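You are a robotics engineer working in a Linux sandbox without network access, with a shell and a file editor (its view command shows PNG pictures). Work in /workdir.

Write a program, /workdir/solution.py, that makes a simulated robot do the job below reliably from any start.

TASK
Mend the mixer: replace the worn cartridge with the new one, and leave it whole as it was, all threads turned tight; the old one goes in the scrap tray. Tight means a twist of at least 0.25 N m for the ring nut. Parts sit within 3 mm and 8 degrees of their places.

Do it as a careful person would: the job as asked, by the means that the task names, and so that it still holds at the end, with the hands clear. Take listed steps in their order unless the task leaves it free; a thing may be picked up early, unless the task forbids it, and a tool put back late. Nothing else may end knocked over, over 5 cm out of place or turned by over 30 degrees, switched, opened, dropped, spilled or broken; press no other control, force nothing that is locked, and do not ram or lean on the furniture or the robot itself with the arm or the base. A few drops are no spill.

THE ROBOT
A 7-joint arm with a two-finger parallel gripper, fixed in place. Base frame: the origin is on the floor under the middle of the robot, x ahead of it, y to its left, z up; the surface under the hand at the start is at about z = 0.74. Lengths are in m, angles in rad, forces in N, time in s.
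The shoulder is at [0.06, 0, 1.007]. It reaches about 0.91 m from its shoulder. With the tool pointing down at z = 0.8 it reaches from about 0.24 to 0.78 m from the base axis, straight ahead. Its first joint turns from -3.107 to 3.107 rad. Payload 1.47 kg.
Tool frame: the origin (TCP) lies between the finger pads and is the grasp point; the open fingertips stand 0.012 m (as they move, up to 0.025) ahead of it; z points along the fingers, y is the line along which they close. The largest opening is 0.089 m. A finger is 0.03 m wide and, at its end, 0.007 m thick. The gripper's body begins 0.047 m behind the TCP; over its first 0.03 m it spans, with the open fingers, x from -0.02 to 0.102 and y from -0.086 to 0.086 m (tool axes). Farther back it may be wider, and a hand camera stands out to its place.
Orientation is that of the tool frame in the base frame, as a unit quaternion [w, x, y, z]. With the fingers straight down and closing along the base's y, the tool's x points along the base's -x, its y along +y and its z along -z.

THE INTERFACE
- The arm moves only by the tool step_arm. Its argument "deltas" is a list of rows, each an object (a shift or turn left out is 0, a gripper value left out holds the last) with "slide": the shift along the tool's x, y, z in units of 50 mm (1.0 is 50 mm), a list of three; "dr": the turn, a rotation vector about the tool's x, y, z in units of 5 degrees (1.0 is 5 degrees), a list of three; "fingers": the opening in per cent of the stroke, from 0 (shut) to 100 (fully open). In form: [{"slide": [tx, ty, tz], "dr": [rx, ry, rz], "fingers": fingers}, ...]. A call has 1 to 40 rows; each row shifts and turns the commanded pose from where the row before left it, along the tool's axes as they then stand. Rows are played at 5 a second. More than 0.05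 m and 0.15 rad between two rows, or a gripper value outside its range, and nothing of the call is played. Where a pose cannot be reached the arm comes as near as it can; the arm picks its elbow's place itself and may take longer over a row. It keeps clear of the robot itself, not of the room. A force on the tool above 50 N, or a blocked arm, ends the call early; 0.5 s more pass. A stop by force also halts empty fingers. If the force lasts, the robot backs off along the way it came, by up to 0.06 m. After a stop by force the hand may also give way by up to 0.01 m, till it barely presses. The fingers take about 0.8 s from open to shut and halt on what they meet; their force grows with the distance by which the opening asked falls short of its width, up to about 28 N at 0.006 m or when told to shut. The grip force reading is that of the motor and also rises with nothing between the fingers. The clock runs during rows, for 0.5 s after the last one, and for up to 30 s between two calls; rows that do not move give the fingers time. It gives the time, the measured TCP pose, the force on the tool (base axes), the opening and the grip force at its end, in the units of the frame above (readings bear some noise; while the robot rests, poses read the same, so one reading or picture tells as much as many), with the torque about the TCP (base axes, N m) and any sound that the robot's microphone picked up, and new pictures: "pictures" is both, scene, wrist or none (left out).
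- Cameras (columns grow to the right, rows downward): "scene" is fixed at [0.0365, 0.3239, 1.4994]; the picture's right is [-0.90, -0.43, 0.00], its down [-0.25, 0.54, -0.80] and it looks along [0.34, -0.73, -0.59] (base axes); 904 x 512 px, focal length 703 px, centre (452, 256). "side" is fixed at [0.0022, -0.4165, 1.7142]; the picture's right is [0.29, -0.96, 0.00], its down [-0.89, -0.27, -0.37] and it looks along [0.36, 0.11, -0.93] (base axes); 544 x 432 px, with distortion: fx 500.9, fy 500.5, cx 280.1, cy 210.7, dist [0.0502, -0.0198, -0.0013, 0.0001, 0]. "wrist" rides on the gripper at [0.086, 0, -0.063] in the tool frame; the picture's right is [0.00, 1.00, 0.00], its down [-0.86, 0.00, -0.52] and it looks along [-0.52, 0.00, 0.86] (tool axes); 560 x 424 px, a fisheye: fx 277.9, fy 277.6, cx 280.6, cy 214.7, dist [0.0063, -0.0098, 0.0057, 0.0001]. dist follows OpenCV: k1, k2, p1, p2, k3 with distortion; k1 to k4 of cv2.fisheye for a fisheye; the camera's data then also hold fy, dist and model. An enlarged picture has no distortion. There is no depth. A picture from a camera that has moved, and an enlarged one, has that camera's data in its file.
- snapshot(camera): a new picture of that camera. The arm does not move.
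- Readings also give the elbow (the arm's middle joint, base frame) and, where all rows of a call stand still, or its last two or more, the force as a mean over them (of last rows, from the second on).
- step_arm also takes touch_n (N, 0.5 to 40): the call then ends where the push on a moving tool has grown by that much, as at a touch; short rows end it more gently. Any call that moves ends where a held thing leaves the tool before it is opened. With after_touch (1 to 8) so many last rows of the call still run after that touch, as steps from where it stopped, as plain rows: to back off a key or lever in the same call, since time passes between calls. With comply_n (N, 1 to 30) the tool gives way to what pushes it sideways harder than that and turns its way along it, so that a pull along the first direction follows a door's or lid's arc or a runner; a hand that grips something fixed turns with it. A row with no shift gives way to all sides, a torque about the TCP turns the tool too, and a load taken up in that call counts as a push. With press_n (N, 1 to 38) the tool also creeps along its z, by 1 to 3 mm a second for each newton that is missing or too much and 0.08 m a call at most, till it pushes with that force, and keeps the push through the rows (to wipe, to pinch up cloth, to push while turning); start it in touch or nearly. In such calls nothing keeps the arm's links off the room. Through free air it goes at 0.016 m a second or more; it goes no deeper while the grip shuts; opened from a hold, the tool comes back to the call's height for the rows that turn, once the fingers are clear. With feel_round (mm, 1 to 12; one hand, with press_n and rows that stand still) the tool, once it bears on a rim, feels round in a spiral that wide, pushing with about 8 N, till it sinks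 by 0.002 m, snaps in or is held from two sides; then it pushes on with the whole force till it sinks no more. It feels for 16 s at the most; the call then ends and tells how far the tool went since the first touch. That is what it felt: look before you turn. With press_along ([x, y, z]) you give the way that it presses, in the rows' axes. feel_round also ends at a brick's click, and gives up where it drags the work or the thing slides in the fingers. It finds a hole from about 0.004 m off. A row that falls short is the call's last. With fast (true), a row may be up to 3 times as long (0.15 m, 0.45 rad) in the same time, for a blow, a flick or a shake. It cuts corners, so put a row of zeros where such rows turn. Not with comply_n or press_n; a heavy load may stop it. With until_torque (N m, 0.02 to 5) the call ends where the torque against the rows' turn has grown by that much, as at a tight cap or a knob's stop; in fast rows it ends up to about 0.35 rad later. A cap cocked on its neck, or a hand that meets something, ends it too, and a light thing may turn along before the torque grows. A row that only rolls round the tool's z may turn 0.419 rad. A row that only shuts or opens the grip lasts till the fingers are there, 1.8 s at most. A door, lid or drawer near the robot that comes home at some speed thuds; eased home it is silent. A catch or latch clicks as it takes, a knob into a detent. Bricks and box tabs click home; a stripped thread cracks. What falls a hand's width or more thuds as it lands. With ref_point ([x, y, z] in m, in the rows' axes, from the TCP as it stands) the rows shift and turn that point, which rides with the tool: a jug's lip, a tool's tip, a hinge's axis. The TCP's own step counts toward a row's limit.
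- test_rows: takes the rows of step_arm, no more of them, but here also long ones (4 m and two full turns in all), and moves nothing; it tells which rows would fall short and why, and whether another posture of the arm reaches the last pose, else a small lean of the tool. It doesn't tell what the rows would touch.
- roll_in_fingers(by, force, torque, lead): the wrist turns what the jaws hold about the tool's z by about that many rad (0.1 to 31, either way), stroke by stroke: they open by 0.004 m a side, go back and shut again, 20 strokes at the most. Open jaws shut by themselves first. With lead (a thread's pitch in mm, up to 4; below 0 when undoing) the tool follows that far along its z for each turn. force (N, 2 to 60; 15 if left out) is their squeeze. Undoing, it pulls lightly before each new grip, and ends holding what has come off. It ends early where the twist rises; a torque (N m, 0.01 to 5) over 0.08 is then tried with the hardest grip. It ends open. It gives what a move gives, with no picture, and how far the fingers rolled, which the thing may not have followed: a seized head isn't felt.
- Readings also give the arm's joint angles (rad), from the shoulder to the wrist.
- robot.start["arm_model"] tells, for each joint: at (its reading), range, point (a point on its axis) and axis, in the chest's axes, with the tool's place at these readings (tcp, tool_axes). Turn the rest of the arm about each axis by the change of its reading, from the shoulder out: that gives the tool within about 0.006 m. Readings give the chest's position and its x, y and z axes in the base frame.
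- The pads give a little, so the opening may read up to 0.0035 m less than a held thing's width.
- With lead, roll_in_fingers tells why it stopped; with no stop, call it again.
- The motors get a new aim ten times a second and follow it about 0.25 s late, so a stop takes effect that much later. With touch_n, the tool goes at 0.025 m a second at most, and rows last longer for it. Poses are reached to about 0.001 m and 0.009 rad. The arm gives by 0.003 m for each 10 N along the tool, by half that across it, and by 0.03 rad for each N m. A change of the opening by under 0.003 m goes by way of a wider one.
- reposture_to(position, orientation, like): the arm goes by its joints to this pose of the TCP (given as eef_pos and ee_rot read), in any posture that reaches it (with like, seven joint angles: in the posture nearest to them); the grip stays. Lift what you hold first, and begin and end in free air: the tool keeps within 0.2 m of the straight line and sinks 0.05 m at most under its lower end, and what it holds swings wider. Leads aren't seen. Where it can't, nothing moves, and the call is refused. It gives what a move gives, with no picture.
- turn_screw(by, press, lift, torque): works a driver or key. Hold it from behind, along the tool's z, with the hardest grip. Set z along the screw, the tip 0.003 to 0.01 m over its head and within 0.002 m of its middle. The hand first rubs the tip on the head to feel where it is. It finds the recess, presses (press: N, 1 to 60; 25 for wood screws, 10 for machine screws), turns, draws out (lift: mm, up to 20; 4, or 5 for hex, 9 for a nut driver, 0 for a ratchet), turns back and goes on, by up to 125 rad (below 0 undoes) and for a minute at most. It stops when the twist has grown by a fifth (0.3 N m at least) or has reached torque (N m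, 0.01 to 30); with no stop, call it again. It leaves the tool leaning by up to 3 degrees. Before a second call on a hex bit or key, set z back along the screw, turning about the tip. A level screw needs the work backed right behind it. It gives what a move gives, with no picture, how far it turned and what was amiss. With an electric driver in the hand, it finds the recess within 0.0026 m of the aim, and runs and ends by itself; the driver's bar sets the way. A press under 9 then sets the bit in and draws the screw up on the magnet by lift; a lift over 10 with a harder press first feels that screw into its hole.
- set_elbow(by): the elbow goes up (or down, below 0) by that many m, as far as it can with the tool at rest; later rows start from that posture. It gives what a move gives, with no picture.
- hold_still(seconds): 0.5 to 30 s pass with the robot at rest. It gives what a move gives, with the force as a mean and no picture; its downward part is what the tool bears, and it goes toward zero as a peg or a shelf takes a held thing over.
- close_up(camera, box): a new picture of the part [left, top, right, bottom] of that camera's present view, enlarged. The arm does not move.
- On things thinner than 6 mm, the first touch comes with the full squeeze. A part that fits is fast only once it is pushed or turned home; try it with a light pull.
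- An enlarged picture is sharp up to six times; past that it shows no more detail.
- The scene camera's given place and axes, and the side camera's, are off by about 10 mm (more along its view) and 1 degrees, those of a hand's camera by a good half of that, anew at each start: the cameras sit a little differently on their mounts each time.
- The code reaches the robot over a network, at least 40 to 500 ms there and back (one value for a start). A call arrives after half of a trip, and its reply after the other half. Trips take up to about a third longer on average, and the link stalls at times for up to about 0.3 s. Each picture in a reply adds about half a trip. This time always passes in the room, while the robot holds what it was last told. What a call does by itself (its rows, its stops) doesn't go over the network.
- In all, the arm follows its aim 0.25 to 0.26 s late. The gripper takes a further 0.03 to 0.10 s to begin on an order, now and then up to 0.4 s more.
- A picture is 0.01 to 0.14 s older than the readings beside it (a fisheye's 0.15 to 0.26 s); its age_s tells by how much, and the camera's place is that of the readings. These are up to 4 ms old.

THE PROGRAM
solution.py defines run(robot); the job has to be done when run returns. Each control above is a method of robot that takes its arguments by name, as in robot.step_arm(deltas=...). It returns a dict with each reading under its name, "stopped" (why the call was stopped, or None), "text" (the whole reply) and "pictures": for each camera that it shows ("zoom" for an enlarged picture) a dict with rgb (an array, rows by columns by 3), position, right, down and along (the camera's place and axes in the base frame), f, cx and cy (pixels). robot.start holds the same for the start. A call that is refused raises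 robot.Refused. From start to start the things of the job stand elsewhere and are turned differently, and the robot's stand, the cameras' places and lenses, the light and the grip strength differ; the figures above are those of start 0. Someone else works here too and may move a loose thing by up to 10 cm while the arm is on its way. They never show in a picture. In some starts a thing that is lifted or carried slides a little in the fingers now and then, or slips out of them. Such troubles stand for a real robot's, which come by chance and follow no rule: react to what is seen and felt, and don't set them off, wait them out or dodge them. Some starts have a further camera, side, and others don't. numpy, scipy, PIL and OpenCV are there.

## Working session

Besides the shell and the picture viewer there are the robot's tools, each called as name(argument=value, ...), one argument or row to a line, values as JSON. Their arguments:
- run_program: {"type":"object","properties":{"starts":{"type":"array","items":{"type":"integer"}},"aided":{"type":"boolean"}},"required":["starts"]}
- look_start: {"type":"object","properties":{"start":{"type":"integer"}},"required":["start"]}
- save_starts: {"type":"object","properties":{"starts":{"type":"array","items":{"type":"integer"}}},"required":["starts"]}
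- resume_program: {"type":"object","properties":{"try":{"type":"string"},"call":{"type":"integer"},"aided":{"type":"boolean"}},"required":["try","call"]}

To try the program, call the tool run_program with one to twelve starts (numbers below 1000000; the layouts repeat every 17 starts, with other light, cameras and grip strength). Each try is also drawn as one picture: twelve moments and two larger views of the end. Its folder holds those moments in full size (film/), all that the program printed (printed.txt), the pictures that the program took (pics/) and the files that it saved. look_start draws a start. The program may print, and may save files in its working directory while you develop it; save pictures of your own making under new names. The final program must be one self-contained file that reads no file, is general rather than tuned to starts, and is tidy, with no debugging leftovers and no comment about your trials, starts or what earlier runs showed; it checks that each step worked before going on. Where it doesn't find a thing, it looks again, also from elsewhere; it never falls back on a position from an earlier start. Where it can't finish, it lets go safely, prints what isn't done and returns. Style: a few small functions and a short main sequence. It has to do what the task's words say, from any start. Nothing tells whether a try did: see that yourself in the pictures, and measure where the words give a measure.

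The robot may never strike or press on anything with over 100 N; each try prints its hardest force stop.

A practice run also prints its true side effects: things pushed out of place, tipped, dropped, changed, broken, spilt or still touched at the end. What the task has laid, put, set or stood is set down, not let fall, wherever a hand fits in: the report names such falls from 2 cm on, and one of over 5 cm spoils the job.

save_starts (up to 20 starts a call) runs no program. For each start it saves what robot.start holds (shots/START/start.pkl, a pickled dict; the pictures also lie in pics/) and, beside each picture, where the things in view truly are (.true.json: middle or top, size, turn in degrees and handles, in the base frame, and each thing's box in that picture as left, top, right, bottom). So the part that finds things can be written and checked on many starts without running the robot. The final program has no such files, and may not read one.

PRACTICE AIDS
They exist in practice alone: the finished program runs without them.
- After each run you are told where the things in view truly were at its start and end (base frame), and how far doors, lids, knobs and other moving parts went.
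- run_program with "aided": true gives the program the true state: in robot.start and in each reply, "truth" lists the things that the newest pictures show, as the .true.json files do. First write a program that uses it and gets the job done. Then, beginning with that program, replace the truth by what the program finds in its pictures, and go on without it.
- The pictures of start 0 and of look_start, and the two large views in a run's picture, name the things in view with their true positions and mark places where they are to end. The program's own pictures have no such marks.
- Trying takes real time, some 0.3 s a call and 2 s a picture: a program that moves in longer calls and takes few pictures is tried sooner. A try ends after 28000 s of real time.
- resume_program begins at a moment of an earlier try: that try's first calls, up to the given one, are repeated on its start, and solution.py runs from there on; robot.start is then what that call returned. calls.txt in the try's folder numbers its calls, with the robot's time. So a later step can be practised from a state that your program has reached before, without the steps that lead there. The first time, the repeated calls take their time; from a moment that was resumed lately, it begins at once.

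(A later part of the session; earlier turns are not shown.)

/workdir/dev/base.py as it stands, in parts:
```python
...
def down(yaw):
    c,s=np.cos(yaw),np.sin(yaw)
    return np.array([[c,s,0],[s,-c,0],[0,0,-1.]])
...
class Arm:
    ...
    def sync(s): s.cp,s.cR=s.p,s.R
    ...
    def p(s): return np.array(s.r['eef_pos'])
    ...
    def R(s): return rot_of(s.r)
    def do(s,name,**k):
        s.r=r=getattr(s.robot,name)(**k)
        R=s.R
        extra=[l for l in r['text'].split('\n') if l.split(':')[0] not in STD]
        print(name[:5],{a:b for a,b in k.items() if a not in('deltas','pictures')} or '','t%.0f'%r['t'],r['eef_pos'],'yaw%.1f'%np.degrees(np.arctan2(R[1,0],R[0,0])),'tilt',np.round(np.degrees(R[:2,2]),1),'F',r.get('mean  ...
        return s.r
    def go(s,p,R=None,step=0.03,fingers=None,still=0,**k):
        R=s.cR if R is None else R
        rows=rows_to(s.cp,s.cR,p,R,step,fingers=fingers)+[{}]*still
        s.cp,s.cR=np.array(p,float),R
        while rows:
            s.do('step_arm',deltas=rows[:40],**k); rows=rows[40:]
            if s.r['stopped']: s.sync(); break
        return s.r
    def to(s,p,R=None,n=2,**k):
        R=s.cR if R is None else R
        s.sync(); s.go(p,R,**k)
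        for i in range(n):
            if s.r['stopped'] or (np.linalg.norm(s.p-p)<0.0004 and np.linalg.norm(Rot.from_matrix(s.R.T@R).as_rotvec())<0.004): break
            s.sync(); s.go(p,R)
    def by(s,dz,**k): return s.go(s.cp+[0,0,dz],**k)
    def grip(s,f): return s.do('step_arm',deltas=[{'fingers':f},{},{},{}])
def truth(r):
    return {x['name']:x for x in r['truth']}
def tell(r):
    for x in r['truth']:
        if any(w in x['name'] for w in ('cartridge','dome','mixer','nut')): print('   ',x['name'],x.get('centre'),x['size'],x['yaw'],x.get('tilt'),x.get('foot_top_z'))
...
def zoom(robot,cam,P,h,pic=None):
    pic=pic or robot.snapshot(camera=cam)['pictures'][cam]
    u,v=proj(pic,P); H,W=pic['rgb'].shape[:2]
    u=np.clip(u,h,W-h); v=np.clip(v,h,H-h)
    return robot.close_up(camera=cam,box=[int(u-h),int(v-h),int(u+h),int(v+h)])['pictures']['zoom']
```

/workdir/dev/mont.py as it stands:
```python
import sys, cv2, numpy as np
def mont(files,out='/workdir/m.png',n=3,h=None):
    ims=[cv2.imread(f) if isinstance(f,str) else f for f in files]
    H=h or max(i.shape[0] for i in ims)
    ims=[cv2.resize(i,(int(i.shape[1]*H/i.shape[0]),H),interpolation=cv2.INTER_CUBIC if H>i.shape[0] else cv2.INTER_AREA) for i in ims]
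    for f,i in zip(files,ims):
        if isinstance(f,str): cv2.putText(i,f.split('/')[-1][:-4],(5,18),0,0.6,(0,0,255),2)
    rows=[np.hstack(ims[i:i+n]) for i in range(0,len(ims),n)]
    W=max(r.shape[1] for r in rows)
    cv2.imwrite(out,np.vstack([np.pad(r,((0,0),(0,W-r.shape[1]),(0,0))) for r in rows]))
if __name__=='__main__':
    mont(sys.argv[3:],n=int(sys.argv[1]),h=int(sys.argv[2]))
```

View /workdir/m.png

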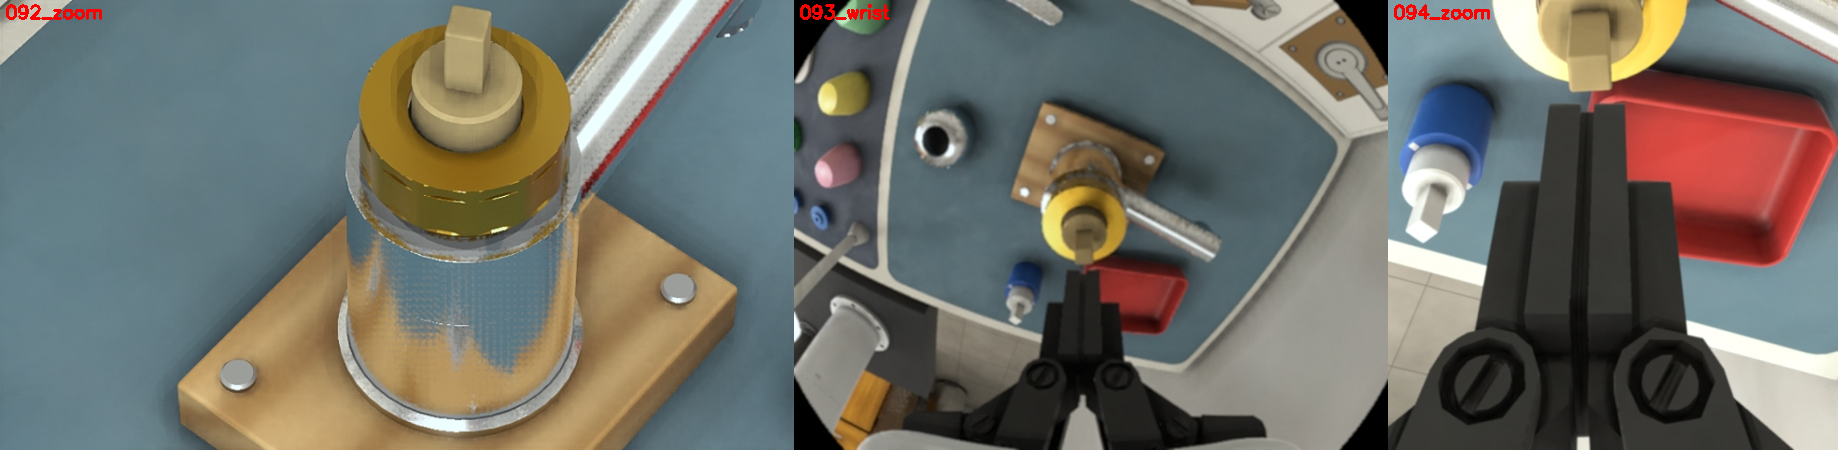

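```bash
cd /workdir; cat >> dev/base.py <<'E'
def spin(a,ang,dz=0,fingers=None,rate=0.4,still=0,**k):
    n=int(np.ceil(abs(ang)/rate))
    row={'slide':[0,0,-dz/n/0.05],'dr':[0,0,np.degrees(ang/n)/5]}
    if fingers is not None: row['fingers']=fingers
    r=a.do('step_arm',deltas=[row]*n+[{}]*still,**k); a.sync(); return r
def j7(a): return a.r['joint angles'][6]
def yaw_of(R): return np.arctan2(R[1,0],R[0,0])
def nut(a):
    r=a.robot.snapshot(camera='wrist')
    for x in r['truth']:
        if x['name'] in('ring nut',): print('   ',x['name'],x.get('centre'),x['yaw'],x.get('tilt'),x.get('foot_top_z'))
E
cat dev/base.py > solution.py; cat >> solution.py <<'E'
def run(robot):
    a=Arm(robot)
    X,Y=0.435,-0.265
    z=0.855
    for i in range(8):
        spin(a,2.8-j7(a),fingers=75)
        a.to([X,Y,z],down(yaw_of(a.R)),n=1)
        a.grip(0)
        for k in range(2):
            spin(a,-2.8,dz=0.0015*2.8/6.283,rate=0.3,still=3)
        z+=0.0015*5.6/6.283
        z0=a.p[2]
        r=a.by(0.002,still=3)
        nut(a)
        if r['mean force'][2]>-2.5:
            r=a.by(0.002,still=3)
            if r['mean force'][2]>-2.5: break
            a.by(-0.002)
        a.by(-0.002)
        a.grip(75)
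    a.by(0.08,step=0.01,pictures='both'); tell(a.r)
    zoom(robot,'scene',[X,Y,0.85],40)
    zoom(robot,'wrist',a.p+[0,0,-0.02],80)
E
sed -n 50,62p runs/006_start2/calls.txt
```

```text
50 67.5 s snapshot
51 67.8 s close_up
52 68.9 s step_arm
53 69.8 s step_arm
54 70.6 s step_arm
55 71.7 s step_arm
56 72.6 s step_arm
57 73.4 s step_arm
58 75.3 s step_arm
59 75.4 s snapshot
60 75.7 s close_up
61 100.2 s roll_in_fingers
62 101.1 s step_arm
```

resume_program(
  try="006_start2",
  call=57,
  aided=true,
)

```text
start 2: the program ran to its end; ended at 148 s after 44 calls; force stops 0; side effects: mx nut is still touched; picture: runs/008_start2/film.png
truly, at the start (base frame, m): new cartridge middle [0.302, -0.25, 0.777], turned 65.0 degrees; dome cover middle [0.435, -0.265, 0.843], turned -90.0 degrees; mixer handle middle [0.435, -0.301, 0.878], turned -90.0 degrees; scrap top [0.323, -0.363, 0.744], turned 12.0 degrees; scrap tray middle [0.323, -0.363, 0.754], turned 12.0 degrees; carrier handle middle [0.265, -0.027, 0.828], turned -90.0 degrees; tap leaflet middle [0.697, -0.307, 0.873], turned -90.0 degrees
truly, at the end (base frame, m): new cartridge middle [0.302, -0.25, 0.777], turned 65.0 degrees; ring nut middle [0.436, -0.264, 0.928], turned 112.0 degrees; dome cover middle [0.346, -0.132, 0.755], turned -86.0 degrees; mixer handle middle [0.561, -0.148, 0.758], turned -108.0 degrees; worn cartridge middle [0.435, -0.265, 0.84], turned -90.0 degrees; scrap top [0.323, -0.363, 0.744], turned 12.0 degrees; scrap tray middle [0.323, -0.363, 0.754], turned 12.0 degrees; tap leaflet middle [0.697, -0.307, 0.873], turned -90.0 degrees; carrier handle middle [0.265, -0.027, 0.828], turned -90.0 degrees; yellow hood middle [0.435, -0.005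, 0.763], turned -90.0 degrees; pink hood middle [0.355, -0.005, 0.763], turned -90.0 degrees; green hood middle [0.52, -0.005, 0.763], turned -90.0 degrees; vent insert middle [0.265, 0.043, 0.749], turned -90.0 degrees; green collar middle [0.36, 0.11, 0.749], turned -90.0 degrees
 0.0 j7 2.756 
step_  t116 [0.4352, -0.2648, 0.8585] yaw167.5 tilt [-0.1  0.1] F [-0.09, 0.33, 0.07] T [-0.02, 0.02, 0.02] o 0.0485 27.5 j7 2.754 
step_  t120 [0.4353, -0.2648, 0.8592] yaw-32.4 tilt [-0.  -0.1] F [0.13, 0.03, 0.01] T [0.0, 0.02, 0.07] o 0.0485 27.5 j7 -0.026 
step_  t123 [0.4352, -0.2646, 0.8598] yaw128.3 tilt [0.  0.1] F [-0.51, -0.51, -0.14] T [0.0, 0.0, -0.02] o 0.0485 27.3 j7 -2.805 
step_  t124 [0.4351, -0.2646, 0.8598] yaw128.3 tilt [0.  0.1] F [1.28, -1.43, -5.25] T [-0.01, -0.05, 0.05] o 0.0485 27.2 j7 -2.805 
    ring nut [0.435, -0.265, 0.841] 151.0 0 [0.833, 0.85]
step_  t126 [0.4351, -0.2646, 0.8598] yaw128.3 tilt [0.  0.1] F [-0.7, 0.4, -3.9] T [0.0, 0.03, 0.01] o 0.0485 27.8 j7 -2.805 
step_  t127 [0.4349, -0.2651, 0.8607] yaw128.3 tilt [0.  0.1] F [-0.01, 0.14, -0.66] T [0.01, -0.03, 0.01] o 0.0667 0.0 j7 -2.806 
step_  t131 [0.4351, -0.2638, 0.8602] yaw167.0 tilt [ 0.2 -0.3] F [0.3, 0.1, 1.3] T [0.01, -0.01, 0.0] o 0.0667 0.0 j7 2.768 
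step_  t132 [0.4352, -0.2657, 0.8588] yaw167.1 tilt [-0.2  0.3] F [-0.4, 0.6, -0.1] T [-0.07, -0.01, 0.0] o 0.0667 0.0 j7 2.758 
step_  t133 [0.4347, -0.2645, 0.8589] yaw167.1 tilt [-0.2  0.1] F [0.0, 0.4, -0.1] T [-0.01, -0.03, 0.03] o 0.0667 0.1 j7 2.759 
step_  t135 [0.4348, -0.2646, 0.8589] yaw167.1 tilt [-0.  -0.1] F [0.02, -0.04, 0.11] T [-0.03, 0.02, -0.03] o 0.0482 27.7 j7 2.763 
step_  t138 [0.4351, -0.2651, 0.8605] yaw-32.5 tilt [0.1 0.1] F [0.99, 0.24, -0.64] T [0.02, 0.01, 0.03] o 0.0482 27.3 j7 -0.031 
step_  t141 [0.4344, -0.2642, 0.8604] yaw127.7 tilt [0.2 0.1] F [0.11, -0.02, -0.82] T [0.0, -0.03, -0.01] o 0.0482 27.2 j7 -2.8 
step_  t143 [0.4342, -0.2645, 0.8625] yaw127.7 tilt [0.2 0.1] F [0.55, 0.08, -0.74] T [0.01, -0.03, 0.0] o 0.0482 27.2 j7 -2.801 
    ring nut [0.434, -0.265, 0.845] 112.0 0 [0.836, 0.854]
step_  t144 [0.4341, -0.2647, 0.8644] yaw127.7 tilt [0.2 0.1] F [-0.03, 0.18, -0.85] T [0.01, -0.06, -0.01] o 0.0482 27.7 j7 -2.803 
step_  t146 [0.4355, -0.264, 0.9464] yaw127.5 tilt [0.1 0.1] F [-0.1, 0.1, -0.7] T [0.02, 0.0, -0.01] o 0.0482 27.4 j7 -2.848 
    new cartridge [0.302, -0.25, 0.777] [0.035, 0.035, 0.075] 65.0 0 [0.74, 0.815]
    ring nut [0.436, -0.264, 0.929] [0.048, 0.048, 0.017] 112.0 0 [0.92, 0.937]
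    dome cover [0.346, -0.132, 0.755] [0.055, 0.055, 0.029] -86.0 180 [0.74, 0.769]
    mixer handle [0.561, -0.148, 0.758] [0.11, 0.038, 0.035] -108.0 0 [0.74, 0.775]
    worn cartridge [0.435, -0.265, 0.84] [0.035, 0.035, 0.075] -90.0 0 [0.803, 0.878]
```

```bash
cd /workdir/runs/008_start2; cut -c1-200 printed.txt | grep -v 'o 0.066' | sed 's/step_ //; s/tilt//'
```

```text
 t80 [0.4346, -0.2649, 0.8547] yaw164.4  [0.2 0.1] F [0.19, 0.12, 0.14] T [0.14, -0.07, 0.05] o 0.048 27.5 j7 2.794 
 t84 [0.4354, -0.265, 0.8553] yaw-34.9  [-0.1  0.1] F [-0.23, 0.18, 3.14] T [0.02, 0.05, 0.04] o 0.048 27.4 j7 0.019 
 t87 [0.4352, -0.2646, 0.8558] yaw125.2  [0. 0.] F [-2.25, 2.13, 1.6] T [0.08, 0.03, -0.03] o 0.048 27.2 j7 -2.754 
 t88 [0.4352, -0.2646, 0.8558] yaw125.0  [ 0.1 -0.1] F [1.44, -0.69, -4.96] T [-0.11, 0.12, -0.01] o 0.048 27.6 j7 -2.749 
    ring nut [0.435, -0.265, 0.839] -131.0 0 [0.83, 0.847]
 t89 [0.4352, -0.2646, 0.8558] yaw124.9  [ 0.1 -0.1] F [-0.1, 1.2, -1.3] T [0.1, 0.03, 0.04] o 0.048 27.4 j7 -2.749 
 t98 [0.4361, -0.2651, 0.8558] yaw166.4  [-0.  -0.1] F [-0.15, 0.04, -0.01] T [-0.13, 0.1, 0.05] o 0.0484 27.7 j7 2.763 
 t102 [0.4345, -0.2645, 0.8566] yaw-32.9  [-0.3  0.2] F [-3.05, 1.23, 0.07] T [0.09, -0.05, 0.03] o 0.0484 27.9 j7 -0.016 
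 t105 [0.4357, -0.2654, 0.8571] yaw127.4  [0. 0.] F [-2.09, -1.72, -0.25] T [-0.01, 0.01, 0.0] o 0.0484 27.9 j7 -2.78 
 t106 [0.4357, -0.2654, 0.8571] yaw127.4  [0. 0.] F [2.19, -4.3, -5.31] T [-0.07, -0.05, -0.01] o 0.0484 27.7 j7 -2.782 
    ring nut [0.435, -0.265, 0.84] -170.0 0 [0.832, 0.849]
 t108 [0.4356, -0.2654, 0.8571] yaw127.4  [0. 0.] F [1.3, -3.2, -2.3] T [0.03, -0.04, -0.03] o 0.0484 27.8 j7 -2.782 
 t116 [0.4352, -0.2648, 0.8585] yaw167.5  [-0.1  0.1] F [-0.09, 0.33, 0.07] T [-0.02, 0.02, 0.02] o 0.0485 27.5 j7 2.754 
 t120 [0.4353, -0.2648, 0.8592] yaw-32.4  [-0.  -0.1] F [0.13, 0.03, 0.01] T [0.0, 0.02, 0.07] o 0.0485 27.5 j7 -0.026 
 t123 [0.4352, -0.2646, 0.8598] yaw128.3  [0.  0.1] F [-0.51, -0.51, -0.14] T [0.0, 0.0, -0.02] o 0.0485 27.3 j7 -2.805 
 t124 [0.4351, -0.2646, 0.8598] yaw128.3  [0.  0.1] F [1.28, -1.43, -5.25] T [-0.01, -0.05, 0.05] o 0.0485 27.2 j7 -2.805 
    ring nut [0.435, -0.265, 0.841] 151.0 0 [0.833, 0.85]
 t126 [0.4351, -0.2646, 0.8598] yaw128.3  [0.  0.1] F [-0.7, 0.4, -3.9] T [0.0, 0.03, 0.01] o 0.0485 27.8 j7 -2.805 
 t135 [0.4348, -0.2646, 0.8589] yaw167.1  [-0.  -0.1] F [0.02, -0.04, 0.11] T [-0.03, 0.02, -0.03] o 0.0482 27.7 j7 2.763 
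 t138 [0.4351, -0.2651, 0.8605] yaw-32.5  [0.1 0.1] F [0.99, 0.24, -0.64] T [0.02, 0.01, 0.03] o 0.0482 27.3 j7 -0.031 
 t141 [0.4344, -0.2642, 0.8604] yaw127.7  [0.2 0.1] F [0.11, -0.02, -0.82] T [0.0, -0.03, -0.01] o 0.0482 27.2 j7 -2.8 
 t143 [0.4342, -0.2645, 0.8625] yaw127.7  [0.2 0.1] F [0.55, 0.08, -0.74] T [0.01, -0.03, 0.0] o 0.0482 27.2 j7 -2.801 
    ring nut [0.434, -0.265, 0.845] 112.0 0 [0.836, 0.854]
 t144 [0.4341, -0.2647, 0.8644] yaw127.7  [0.2 0.1] F [-0.03, 0.18, -0.85] T [0.01, -0.06, -0.01] o 0.0482 27.7 j7 -2.803 
 t146 [0.4355, -0.264, 0.9464] yaw127.5  [0.1 0.1] F [-0.1, 0.1, -0.7] T [0.02, 0.0, -0.01] o 0.0482 27.4 j7 -2.848 
    new cartridge [0.302, -0.25, 0.777] [0.035, 0.035, 0.075] 65.0 0 [0.74, 0.815]
    ring nut [0.436, -0.264, 0.929] [0.048, 0.048, 0.017] 112.0 0 [0.92, 0.937]
    dome cover [0.346, -0.132, 0.755] [0.055, 0.055, 0.029] -86.0 180 [0.74, 0.769]
    mixer handle [0.561, -0.148, 0.758] [0.11, 0.038, 0.035] -108.0 0 [0.74, 0.775]
    worn cartridge [0.435, -0.265, 0.84] [0.035, 0.035, 0.075] -90.0 0 [0.803, 0.878]
```

```bash
cd /workdir/runs/008_start2; ls film pics/*.png | tr '\n' ' '; python3 - <<'E'
import cv2,sys,glob
sys.path.insert(0,'/workdir/dev')
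from mont import mont
fs=sorted(glob.glob('film/*.png'))
ims=[cv2.imread(f) for f in fs]
h,w=ims[0].shape[:2]
mont([i[int(h*.35):int(h*.95),int(w*.25):int(w*.7)] for i in ims],h=260,n=6)
E
```

```text
pics/085_wrist.png pics/097_wrist.png pics/110_wrist.png pics/123_wrist.png pics/125_scene.png pics/125_wrist.png pics/126_scene.png pics/127_zoom.png pics/128_wrist.png pics/129_zoom.png  film: 00_51s.png 01_63s.png 02_68s.png 03_80s.png 04_87s.png 05_102s.png 06_108s.png 07_120s.png 08_127s.png 09_143s.png 10_147s.png 11_148s.png 
```

View /workdir/m.png

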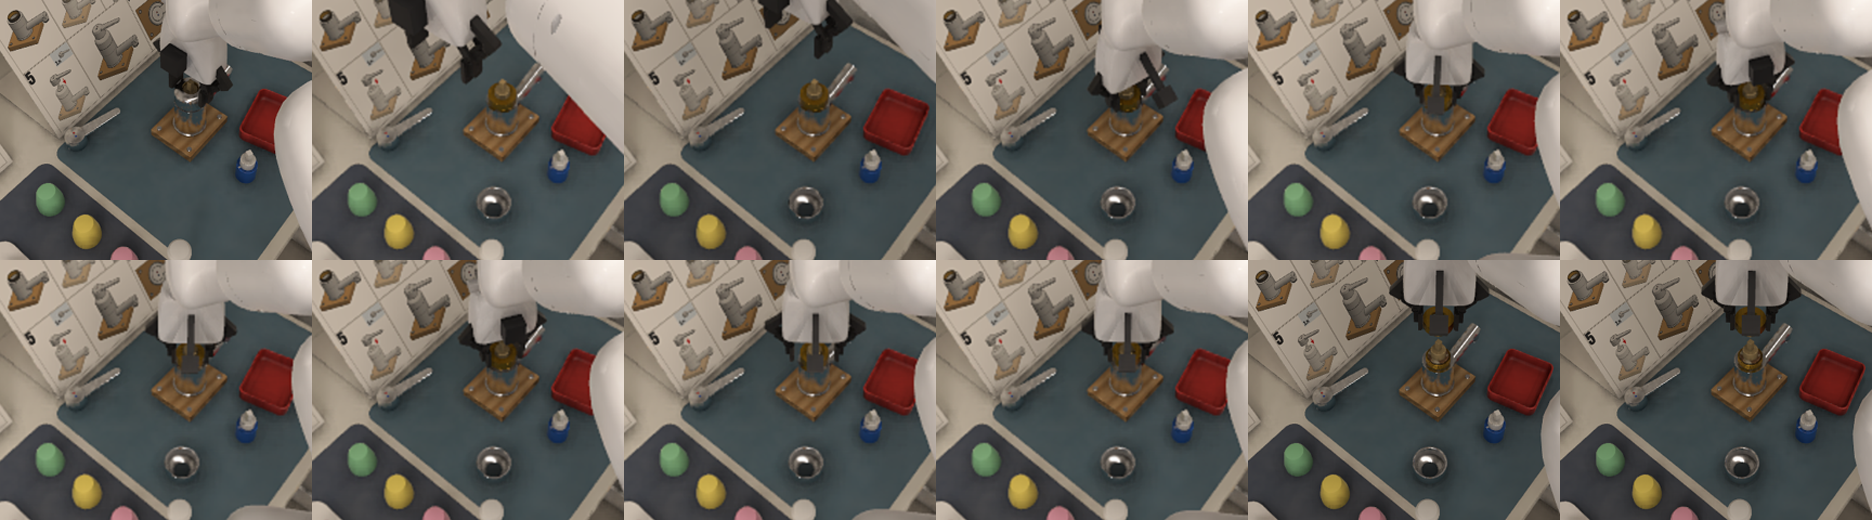

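```bash
cd /workdir; cat > dev/geo.py <<'E'
import numpy as np, cv2, json, glob, pickle
def project(pic,P):
    d=np.asarray(P,float)-pic['position']
    x,y,z=d@np.array(pic['right']),d@np.array(pic['down']),d@np.array(pic['along'])
    k=pic.get('dist')
    if pic.get('model')=='fisheye':
        r=np.hypot(x,y)+1e-12; th=np.arctan2(r,z)
        s=th*(1+k[0]*th**2+k[1]*th**4+k[2]*th**6+k[3]*th**8)/r
        x,y=x*s,y*s
    else:
        z=np.maximum(z,1e-6); x,y=x/z,y/z
        if k is not None:
            r2=x*x+y*y; s=1+k[0]*r2+k[1]*r2*r2+k[4]*r2**3
            x,y=x*s+2*k[2]*x*y+k[3]*(r2+2*x*x),y*s+k[2]*(r2+2*y*y)+2*k[3]*x*y
    return np.stack([pic['cx']+pic['f']*x,pic['cy']+pic.get('fy',pic['f'])*y],-1)
def ortho(pic,c,z,half,res,yaw=0):
    n=int(round(half/res)); g=np.arange(-n,n+1)*res
    U,V=np.meshgrid(g,-g); cs,sn=np.cos(yaw),np.sin(yaw)
    P=np.stack([c[0]+cs*U-sn*V,c[1]+sn*U+cs*V,np.full_like(U,z)],-1)
    uv=(project(pic,P)-0.5).astype(np.float32)
    return cv2.remap(pic['rgb'],uv[...,0],uv[...,1],cv2.INTER_LINEAR)
def load(path):
    path=path[:-4] if path.endswith('.png') else path
    p=json.load(open(path+'.json'))
    for k in ('position','right','down','along'): p[k]=np.array(p[k])
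    p['rgb']=cv2.imread(path+'.png')[...,::-1].copy(); return p
def true(s):
    th={}
    for f in glob.glob(f'/workdir/shots/{s}/pics/*.true.json'):
        for t in json.load(open(f))['things']: th[t['name']]=t
    return th
def start(s): return pickle.load(open(f'/workdir/shots/{s}/start.pkl','rb'))
E
python3 - <<'E'
import sys; sys.path.insert(0,'dev')
from geo import *; from mont import mont
ims=[]
for s in range(17):
    st=start(s); t=true(s); c=t['dome cover']['centre']; yaw=np.radians(t['dome cover']['yaw'])
    o=ortho(st['pictures']['scene'],c,0.74,0.36,0.002,yaw)[...,::-1].copy()
    for k in range(-3,4):
        cv2.line(o,(180+50*k,0),(180+50*k,360),(0,255,255) if k==0 else (0,160,160),1); cv2.line(o,(0,180+50*k),(360,180+50*k),(0,255,255) if k==0 else (0,160,160),1)
    cv2.putText(o,str(s),(5,25),0,1,(0,0,255),2); ims.append(o)
mont(ims,n=6,h=330)
E
```

```text
(no output)
```

View /workdir/m.png

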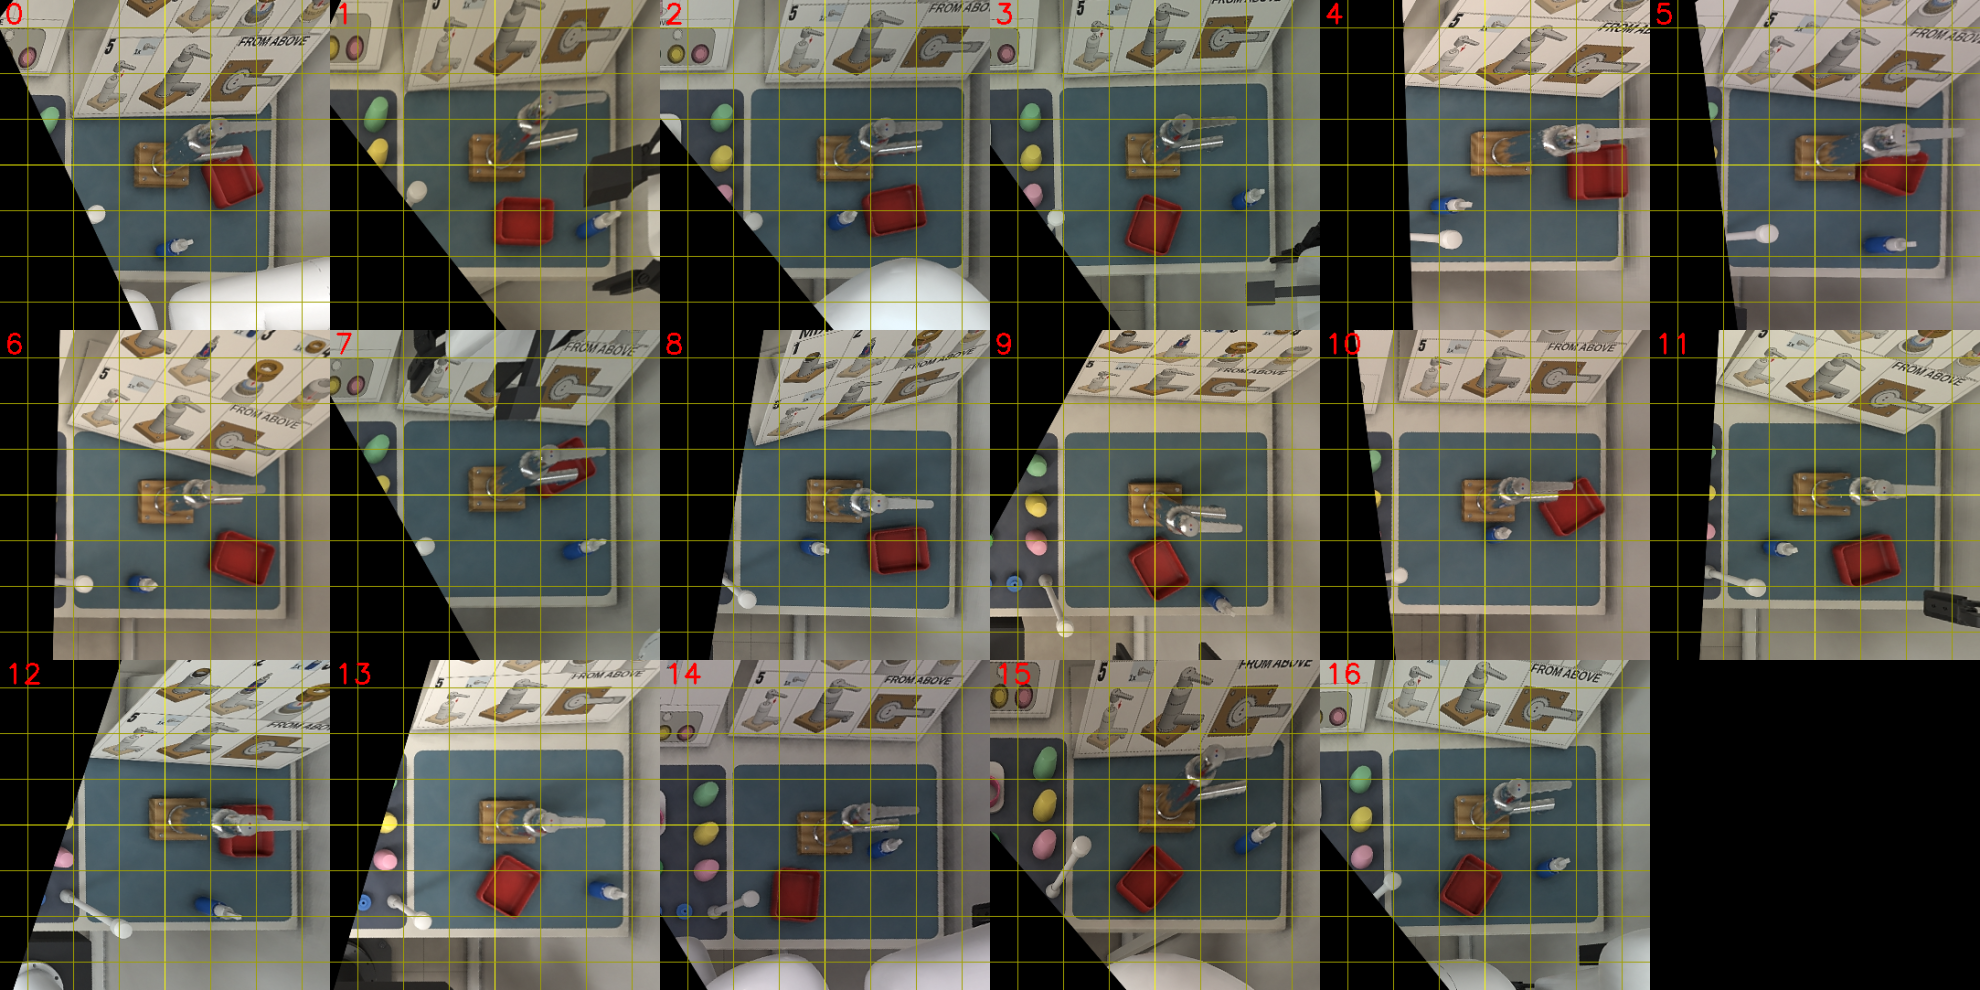

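```bash
cd /workdir; python3 - <<'E'
import sys; sys.path.insert(0,'dev')
from geo import *; from mont import mont
ims=[]
for s in range(17):
    st=start(s); t=true(s); c=np.array(t['dome cover']['centre']); yaw=np.radians(t['dome cover']['yaw'])
    print(s,st['joint angles'],st['eef_pos'],np.round(st['pictures']['scene']['position'],2),np.round(st['pictures']['side']['position'],2),st['pictures']['wrist']['f'],st['pictures']['wrist']['rgb'].shape,st['pictures']['scene']['rgb'].shape,st['pictures']['scene'].get('model'))
    if s in (1,4,6,12,16,13):
        o=ortho(st['pictures']['wrist'],c,0.0,0.9,0.005,yaw)[...,::-1].copy()
        for k in range(-9,10):
            cv2.line(o,(180+20*k,170),(180+20*k,360),(0,255,255) if k%5==0 else (0,160,160),1)
        cv2.putText(o,str(s),(5,25),0,1,(0,0,255),2); ims.append(o)
mont(ims,n=3,h=400)
E
```

```text
0 [1.787, -0.941, -0.941, 1.669, -0.801, 2.0, -2.438] [0.4627, -0.0113, 1.1496] [0.04 0.32 1.5 ] [ 0.   -0.42  1.71] 277.9 (424, 560, 3) (512, 904, 3) None
1 [1.068, -0.637, -0.384, 2.091, -0.227, 1.649, -2.409] [0.3295, 0.135, 1.1274] [-0.   -0.02  1.45] [0.32 0.   2.04] 277.9 (424, 560, 3) (512, 904, 3) None
2 [-0.834, -0.052, -0.03, 1.731, -0.002, 1.463, 2.278] [0.36, -0.3516, 1.0956] [0.1  0.16 1.57] [0.53 0.05 2.04] 277.9 (424, 560, 3) (512, 904, 3) None
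3 [0.728, -0.234, -0.047, 1.871, -0.01, 1.504, -2.459] [0.3777, 0.2529, 1.112] [-0.    0.22  1.62] [0.5  0.64 2.11] 277.9 (424, 560, 3) (512, 904, 3) None
4 [0.963, -0.38, -0.239, 1.922, -0.087, 1.59, -2.403] [0.3483, 0.218, 1.135] [-0.28  0.35  1.38] [-1.19 -0.35  2.02] 277.9 (424, 560, 3) (512, 904, 3) None
5 [1.129, 0.058, 0.0, 1.464, 0.0, 1.618, -2.011] [0.2667, 0.4374, 1.1435] [-0.34  0.33  1.44] [0.46 0.23 1.76] 277.9 (424, 560, 3) (512, 904, 3) None
6 [-1.71, -0.239, -0.002, 1.794, 0.0, 1.587, 1.429] [0.0038, -0.395, 1.1401] [0.29 0.09 1.59] [ 0.07 -0.45  1.76] 277.9 (424, 560, 3) (512, 904, 3) None
7 [1.194, -0.827, -0.752, 1.943, -0.548, 1.829, -2.667] [0.3891, -0.0468, 1.1376] [0.07 0.22 1.56] [ 0.09 -0.36  1.77] 277.9 (424, 560, 3) (512, 904, 3) None
8 [0.489, 0.024, 0.065, 1.602, -0.002, 1.515, -2.588] [0.4705, 0.2525, 1.1098] [-0.05  0.55  1.56] [0.48 0.26 1.73] 277.9 (424, 560, 3) (512, 904, 3) None
9 [-0.668, -0.218, 0.061, 1.684, 0.014, 1.676, 2.532] [0.3883, -0.2224, 1.1701] [0.7  0.   1.62] [ 0.01 -0.4   1.76] 277.9 (424, 560, 3) (512, 904, 3) None
10 [1.566, -0.719, -1.014, 1.792, -0.606, 1.744, -2.574] [0.4671, 0.006, 1.1213] [-0.03  0.29  1.68] [ 0.51 -0.06  2.12] 277.9 (424, 560, 3) (512, 904, 3) None
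11 [-1.011, -0.133, -0.026, 1.836, -0.003, 1.438, 2.105] [0.2833, -0.378, 1.0894] [0.39 0.15 1.52] [ 0.46 -0.58  1.77] 277.9 (424, 560, 3) (512, 904, 3) None
12 [-1.466, -0.34, -0.017, 1.834, -0.005, 1.648, 1.658] [0.0896, -0.3619, 1.1576] [0.51 0.29 1.42] [ 0.13 -0.39  1.76] 277.9 (424, 560, 3) (512, 904, 3) None
13 [1.056, -0.724, -0.36, 2.023, -0.241, 1.803, -2.416] [0.3043, 0.1005, 1.1644] [-0.22  0.59  1.63] [0.39 0.31 1.81] 277.9 (424, 560, 3) (512, 904, 3) None
14 [-1.229, -0.075, -0.028, 1.559, -0.002, 1.658, 1.885] [0.1956, -0.4192, 1.1636] [0.08 0.28 1.86] [ 0.2  -0.36  1.77] 277.9 (424, 560, 3) (512, 904, 3) None
15 [0.897, -0.29, 0.021, 1.724, 0.005, 1.707, -2.224] [0.284, 0.2962, 1.1796] [-0.08 -0.01  1.49] [0.47 0.07 2.07] 277.9 (424, 560, 3) (512, 904, 3) None
16 [-1.538, -0.353, -0.003, 2.03, -0.002, 1.464, 1.6] [0.0709, -0.3728, 1.0936] [ 0.09 -0.02  1.62] [-0.02 -0.44  2.08] 277.9 (424, 560, 3) (512, 904, 3) None
```

View /workdir/m.png

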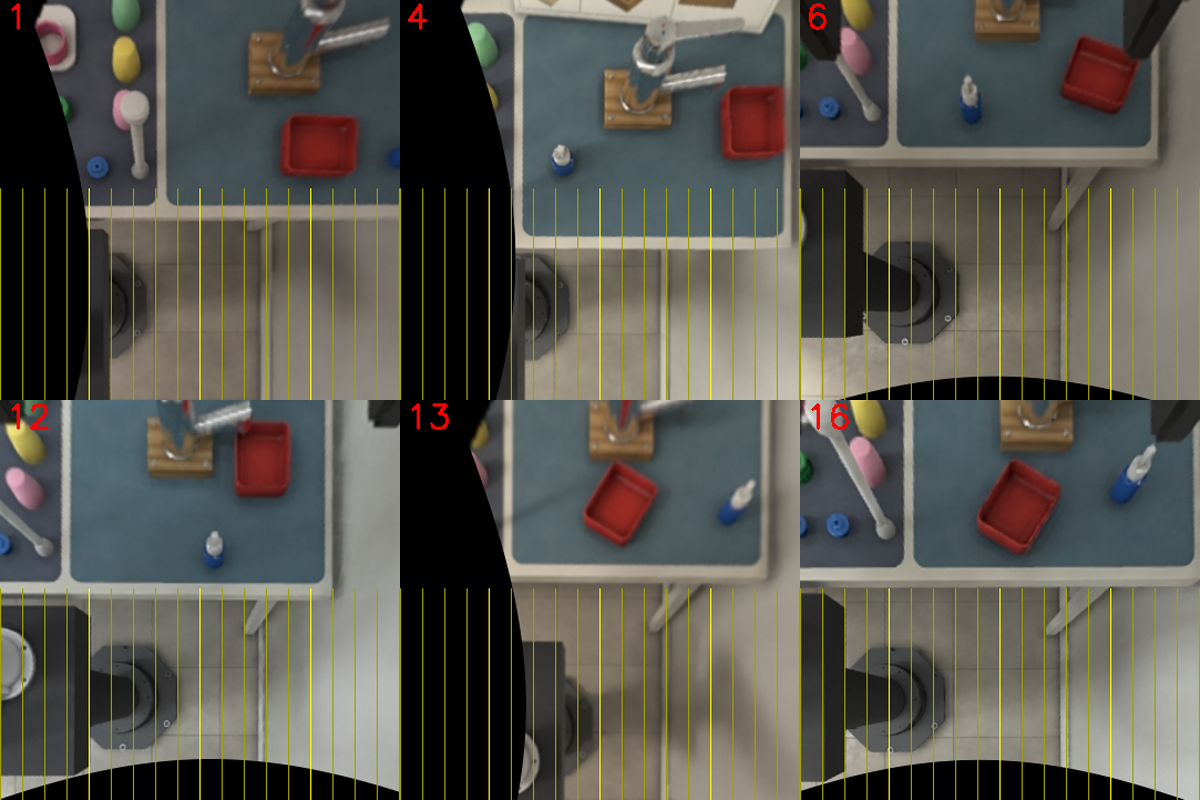

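```bash
cd /workdir; cat >> dev/base.py <<'E'
def tip(o): return 0.012+np.sqrt(0.055**2-(0.035465-(0.0889-o)/2)**2)-0.042039
def pct(o): return min(100,o/0.0889*100)
def show(a,*names):
    r=a.robot.snapshot(camera='wrist')
    for x in r['truth']:
        if x['name'] in names: print('   ',x['name'],x.get('centre'),x['yaw'],x.get('tilt'),x.get('foot_top_z'))
    return truth(r)
def take(a,xy,foot,w,yaw,hold=0.003,hi=0.94):
    z=foot+hold+tip(w)
    a.to([*a.p[:2],hi],n=0)
    a.to([*xy,hi],down(yaw),n=0,fingers=pct(w+0.022))
    a.to([*xy,z+0.03],n=0)
    a.to([*xy,z],n=1,step=0.015)
    a.grip(0)
    return a.p[2]-foot
def pull(a,hi=0.94):
    a.by(0.012,step=0.003); a.by(0.03,step=0.01); a.to([*a.p[:2],hi],n=0)
def put(a,xy,floor,off,yaw,hi=0.94):
    w=a.r['opening']
    a.to([*xy,hi],down(yaw),n=0)
    a.to([*xy,floor+off+0.008],n=0)
    a.go(a.cp+[0,0,-0.014],step=0.002,touch_n=5,still=0)
    a.do('hold_still',seconds=0.5)
    a.grip(pct(w+0.02))
    a.sync(); a.by(0.06,step=0.02)
E
cat dev/base.py > solution.py; cat >> solution.py <<'E'
def run(robot):
    a=Arm(robot)
    M=np.array([0.435,-0.265]); Y=-np.pi/2
    off=take(a,M,0.860,0.038,Y,0.004,hi=0.95); pull(a); put(a,[0.515,-0.12],0.74,off,Y); show(a,'mixer handle')
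    off=take(a,M,0.828,0.055,Y); pull(a); put(a,[0.42,-0.13],0.74,off,Y); show(a,'dome cover')
    z=0.855
    a.to([*a.p[:2],0.94],n=0); a.to([*M,0.94],n=0,fingers=75); a.to([*M,z],n=0)
    for i in range(4):
        spin(a,2.8-j7(a),fingers=75)
        a.to([*M,z],down(yaw_of(a.R)),n=1)
        a.grip(0)
        spin(a,-5.6,dz=0.0015*5.6/6.283,rate=0.3,still=3)
        z+=0.0015*5.6/6.283
        if i<3: a.grip(75)
    pull(a); spin(a,1.0-j7(a)); put(a,[0.345,-0.15],0.74,0.026,Y); show(a,'ring nut')
    a.to([*a.p[:2],0.94],n=0); a.to([M[0],M[1]+0.04,0.91],n=0)
    zoom(robot,'wrist',[*M,0.85],60); zoom(robot,'scene',[*M,0.85],40)
    off=take(a,M,0.803,0.024,Y,0.043); a.by(0.06,step=0.005); a.to([*M,0.94],n=0)
    zoom(robot,'scene',[*M,0.87],50)
    put(a,[0.323,-0.363],0.744,off,Y); show(a,'worn cartridge')
    a.to([*a.p[:2],0.94],n=0); a.to([M[0],M[1]+0.075,0.94],n=0)
    zoom(robot,'wrist',[*M,0.83],45); zoom(robot,'scene',[*M,0.85],40)
E
```

```text
(no output)
```

run_program(
  starts=[2],
  aided=true,
)

```text
start 2: the program ran to its end; ended at 151 s after 98 calls; force stops 0; side effects: none; picture: runs/009_start2/film.png
truly, at the start (base frame, m): new cartridge middle [0.302, -0.25, 0.777], turned 65.0 degrees; dome cover middle [0.435, -0.265, 0.843], turned -90.0 degrees; mixer handle middle [0.435, -0.301, 0.878], turned -90.0 degrees; scrap top [0.323, -0.363, 0.744], turned 12.0 degrees; scrap tray middle [0.323, -0.363, 0.754], turned 12.0 degrees; carrier handle middle [0.265, -0.027, 0.828], turned -90.0 degrees; tap leaflet middle [0.697, -0.307, 0.873], turned -90.0 degrees
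truly, at the end (base frame, m): new cartridge middle [0.302, -0.25, 0.777], turned 65.0 degrees; ring nut middle [0.347, -0.151, 0.748], turned -107.0 degrees; dome cover middle [0.419, -0.129, 0.754], turned -96.0 degrees; mixer handle middle [0.516, -0.156, 0.758], turned -89.0 degrees; worn cartridge middle [0.323, -0.364, 0.781], turned -97.0 degrees; scrap top [0.323, -0.363, 0.744], turned 12.0 degrees; yellow hood middle [0.435, -0.005, 0.763], turned -90.0 degrees; carrier handle middle [0.265, -0.027, 0.828], turned -90.0 degrees; pink hood middle [0.355, -0.005, 0.763], turned -90.0 degrees; green hood middle [0.52, -0.005, 0.763], turned -90.0 degrees; scrap tray middle [0.323, -0.363, 0.754], turned 12.0 degrees; tap leaflet middle [0.697, -0.307, 0.873], turned -90.0 degrees; vent insert middle [0.265, 0.043, 0.749], turned -90.0 degrees; green collar middle [0.36, 0.11, 0.749], turned -90.0 degrees; vent insert middle [0.265, 0.109, 0.749], turned -90.0 degrees; bottle carrier middle [0.482, 0.195, 0.753], turned -90.0 degrees
6] yaw-89.9 tilt [-0.2 -0.2] F [-0.3, 0.4, -0.2] T [-0.02, -0.04, 0.05] o 0.0684 0.1 j7 1.019 
step_  t124 [0.4344, -0.2268, 0.9089] yaw-89.9 tilt [-0.4 -0.1] F [0.9, 0.1, 0.2] T [0.0, 0.01, -0.02] o 0.0684 0.1 j7 1.026 
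step_  t126 [0.436, -0.2248, 0.9399] yaw-89.8 tilt [-0.3 -0.2] F [-0.2, 1.0, -0.3] T [-0.01, -0.01, 0.01] o 0.0684 0.2 j7 1.026 
step_  t127 [0.4363, -0.2658, 0.9417] yaw-89.8 tilt [0.1 0.2] F [-1.1, -1.1, 0.4] T [0.01, 0.03, 0.01] o 0.0453 0.1 j7 0.948 
step_  t128 [0.4341, -0.2644, 0.9006] yaw-90.3 tilt [ 0.2 -0.2] F [-1.1, 0.7, -0.4] T [0.0, 0.01, -0.02] o 0.0453 0.0 j7 0.963 
step_  t129 [0.434, -0.266, 0.87] yaw-89.9 tilt [ 0. -0.] F [-0.4, -0.2, 0.2] T [-0.01, 0.01, 0.0] o 0.0453 0.0 j7 0.958 
step_  t130 [0.4356, -0.2646, 0.8714] yaw-89.9 tilt [ 0.1 -0.1] F [0.2, 0.0, 0.0] T [-0.02, 0.01, -0.01] o 0.0453 0.1 j7 0.963 
step_  t132 [0.4355, -0.2648, 0.8714] yaw-89.9 tilt [ 0.1 -0.1] F [-0.23, -0.18, 0.01] T [-0.04, -0.01, 0.02] o 0.0249 27.8 j7 0.963 
step_  t135 [0.4354, -0.2641, 0.931] yaw-89.9 tilt [ 0.1 -0.1] F [-0.3, -0.5, -1.1] T [0.02, 0.01, 0.01] o 0.0249 28.2 j7 0.956 
step_  t136 [0.4352, -0.2659, 0.9393] yaw-90.0 tilt [0.1 0.1] F [0.1, 0.1, -0.9] T [0.03, 0.02, -0.03] o 0.0249 27.5 j7 0.953 
step_  t138 [0.324, -0.3617, 0.9411] yaw-89.8 tilt [-0.3 -0. ] F [-0.2, -0.2, -0.2] T [0.03, 0.0, 0.02] o 0.0249 27.7 j7 0.639 
step_  t140 [0.3242, -0.3658, 0.8208] yaw-89.9 tilt [-0.3 -0.2] F [0.0, -0.1, 0.0] T [0.01, -0.03, 0.02] o 0.0249 28.0 j7 0.611 
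step_ {'touch_n': 5} t142 [0.323, -0.3642, 0.8126] yaw-89.9 tilt [0.1 0.1] F [-0.2, 0.4, 0.2] T [0.0, -0.04, 0.01] o 0.0249 27.9 j7 0.593 ["stopped in row 7: the force on the tool changed by as much as was asked; the commanded pose now lies on the row's line, as far along as the tool got"]
hold_ {'seconds': 0.5} t143 [0.323, -0.3642, 0.8126] yaw-89.9 tilt [0.1 0.1] F [-0.26, -0.29, 0.4] T [0.01, -0.02, 0.02] o 0.0249 28.4 j7 0.593 
step_  t145 [0.323, -0.3642, 0.8126] yaw-89.9 tilt [0.1 0.1] F [0.02, -0.01, 0.07] T [0.05, 0.0, 0.0] o 0.045 0.1 j7 0.593 
step_  t146 [0.3226, -0.3632, 0.8727] yaw-89.9 tilt [0.1 0.1] F [-0.3, -1.0, -0.1] T [0.01, 0.02, 0.03] o 0.045 0.1 j7 0.614 
    worn cartridge [0.323, -0.364, 0.781] -97.0 0 [0.744, 0.819]
step_  t148 [0.3223, -0.3636, 0.9391] yaw-89.9 tilt [0.1 0.1] F [-1.1, 0.4, 0.0] T [0.0, 0.0, 0.01] o 0.045 0.0 j7 0.627 
step_  t150 [0.4353, -0.1899, 0.9415] yaw-90.0 tilt [ 0.1 -0.1] F [-1.7, 0.0, 0.3] T [-0.01, 0.0, 0.01] o 0.045 0.0 j7 1.091
```

```bash
cd /workdir/runs/009_start2; grep -E "^ |heard|touch|hold" printed.txt | cut -c1-190 | sed 's/step_ //; s/tilt//'; tail -1 calls.txt; cd pics; python3 /workdir/dev/mont.py 3 420 $(ls *zoom.png)
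```

```text
 t12 [0.4355, -0.2638, 0.8995] yaw-90.1  [-0.2 -0.1] F [-1.9, 0.7, -0.8] T [-0.03, 0.04, 0.0] o 0.0375 28.5 j7 0.965 ['heard: pop']
{'touch_n': 5} t20 [0.5149, -0.1206, 0.7692] yaw-90.0  [ 0.2 -0.1] F [-0.7, -0.6, 0.0] T [-0.01, -0.01, 0.01] o 0.0375 27.3 j7 1.41 ["stopped in row 7: the force on the tool change
hold_ {'seconds': 0.5} t21 [0.515, -0.1206, 0.7692] yaw-90.2  [ 0.2 -0.1] F [-0.12, 0.2, -0.21] T [-0.01, 0.03, 0.0] o 0.0375 28.1 j7 1.41 
    mixer handle [0.516, -0.156, 0.758] -89.0 0 [0.74, 0.775]
 t33 [0.4362, -0.2657, 0.8525] yaw-89.8  [-0.6  0.1] F [-1.46, 0.19, 0.42] T [0.01, 0.04, 0.0] o 0.0548 27.7 j7 0.96 ['heard: pop']
{'touch_n': 5} t43 [0.4191, -0.1299, 0.7638] yaw-90.4  [-0.2 -0.2] F [-0.4, 0.3, -0.4] T [0.03, -0.03, -0.02] o 0.0548 27.1 j7 1.29 ["stopped in row 6: the force on the tool change
hold_ {'seconds': 0.5} t44 [0.4192, -0.1299, 0.7638] yaw-90.4  [-0.2 -0.2] F [-0.24, -0.1, 0.31] T [-0.01, 0.01, -0.02] o 0.0548 26.1 j7 1.29 
    dome cover [0.419, -0.129, 0.754] -96.0 0 [0.74, 0.769]
{'touch_n': 5} t117 [0.3467, -0.1512, 0.7671] yaw-89.8  [-0.2 -0.2] F [-0.8, 0.1, -0.2] T [0.0, -0.01, -0.04] o 0.0481 27.9 j7 1.089 ["stopped in row 7: the force on the tool chang
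hold_ {'seconds': 0.5} t118 [0.3467, -0.1512, 0.7671] yaw-89.8  [-0.2 -0.2] F [0.13, -0.19, -0.03] T [0.0, 0.02, -0.02] o 0.0481 27.2 j7 1.089 
    ring nut [0.347, -0.151, 0.748] -107.0 0 [0.74, 0.757]
{'touch_n': 5} t142 [0.323, -0.3642, 0.8126] yaw-89.9  [0.1 0.1] F [-0.2, 0.4, 0.2] T [0.0, -0.04, 0.01] o 0.0249 27.9 j7 0.593 ["stopped in row 7: the force on the tool changed by
hold_ {'seconds': 0.5} t143 [0.323, -0.3642, 0.8126] yaw-89.9  [0.1 0.1] F [-0.26, -0.29, 0.4] T [0.01, -0.02, 0.02] o 0.0249 28.4 j7 0.593 
    worn cartridge [0.323, -0.364, 0.781] -97.0 0 [0.744, 0.819]
98 150.7 s close_up
```

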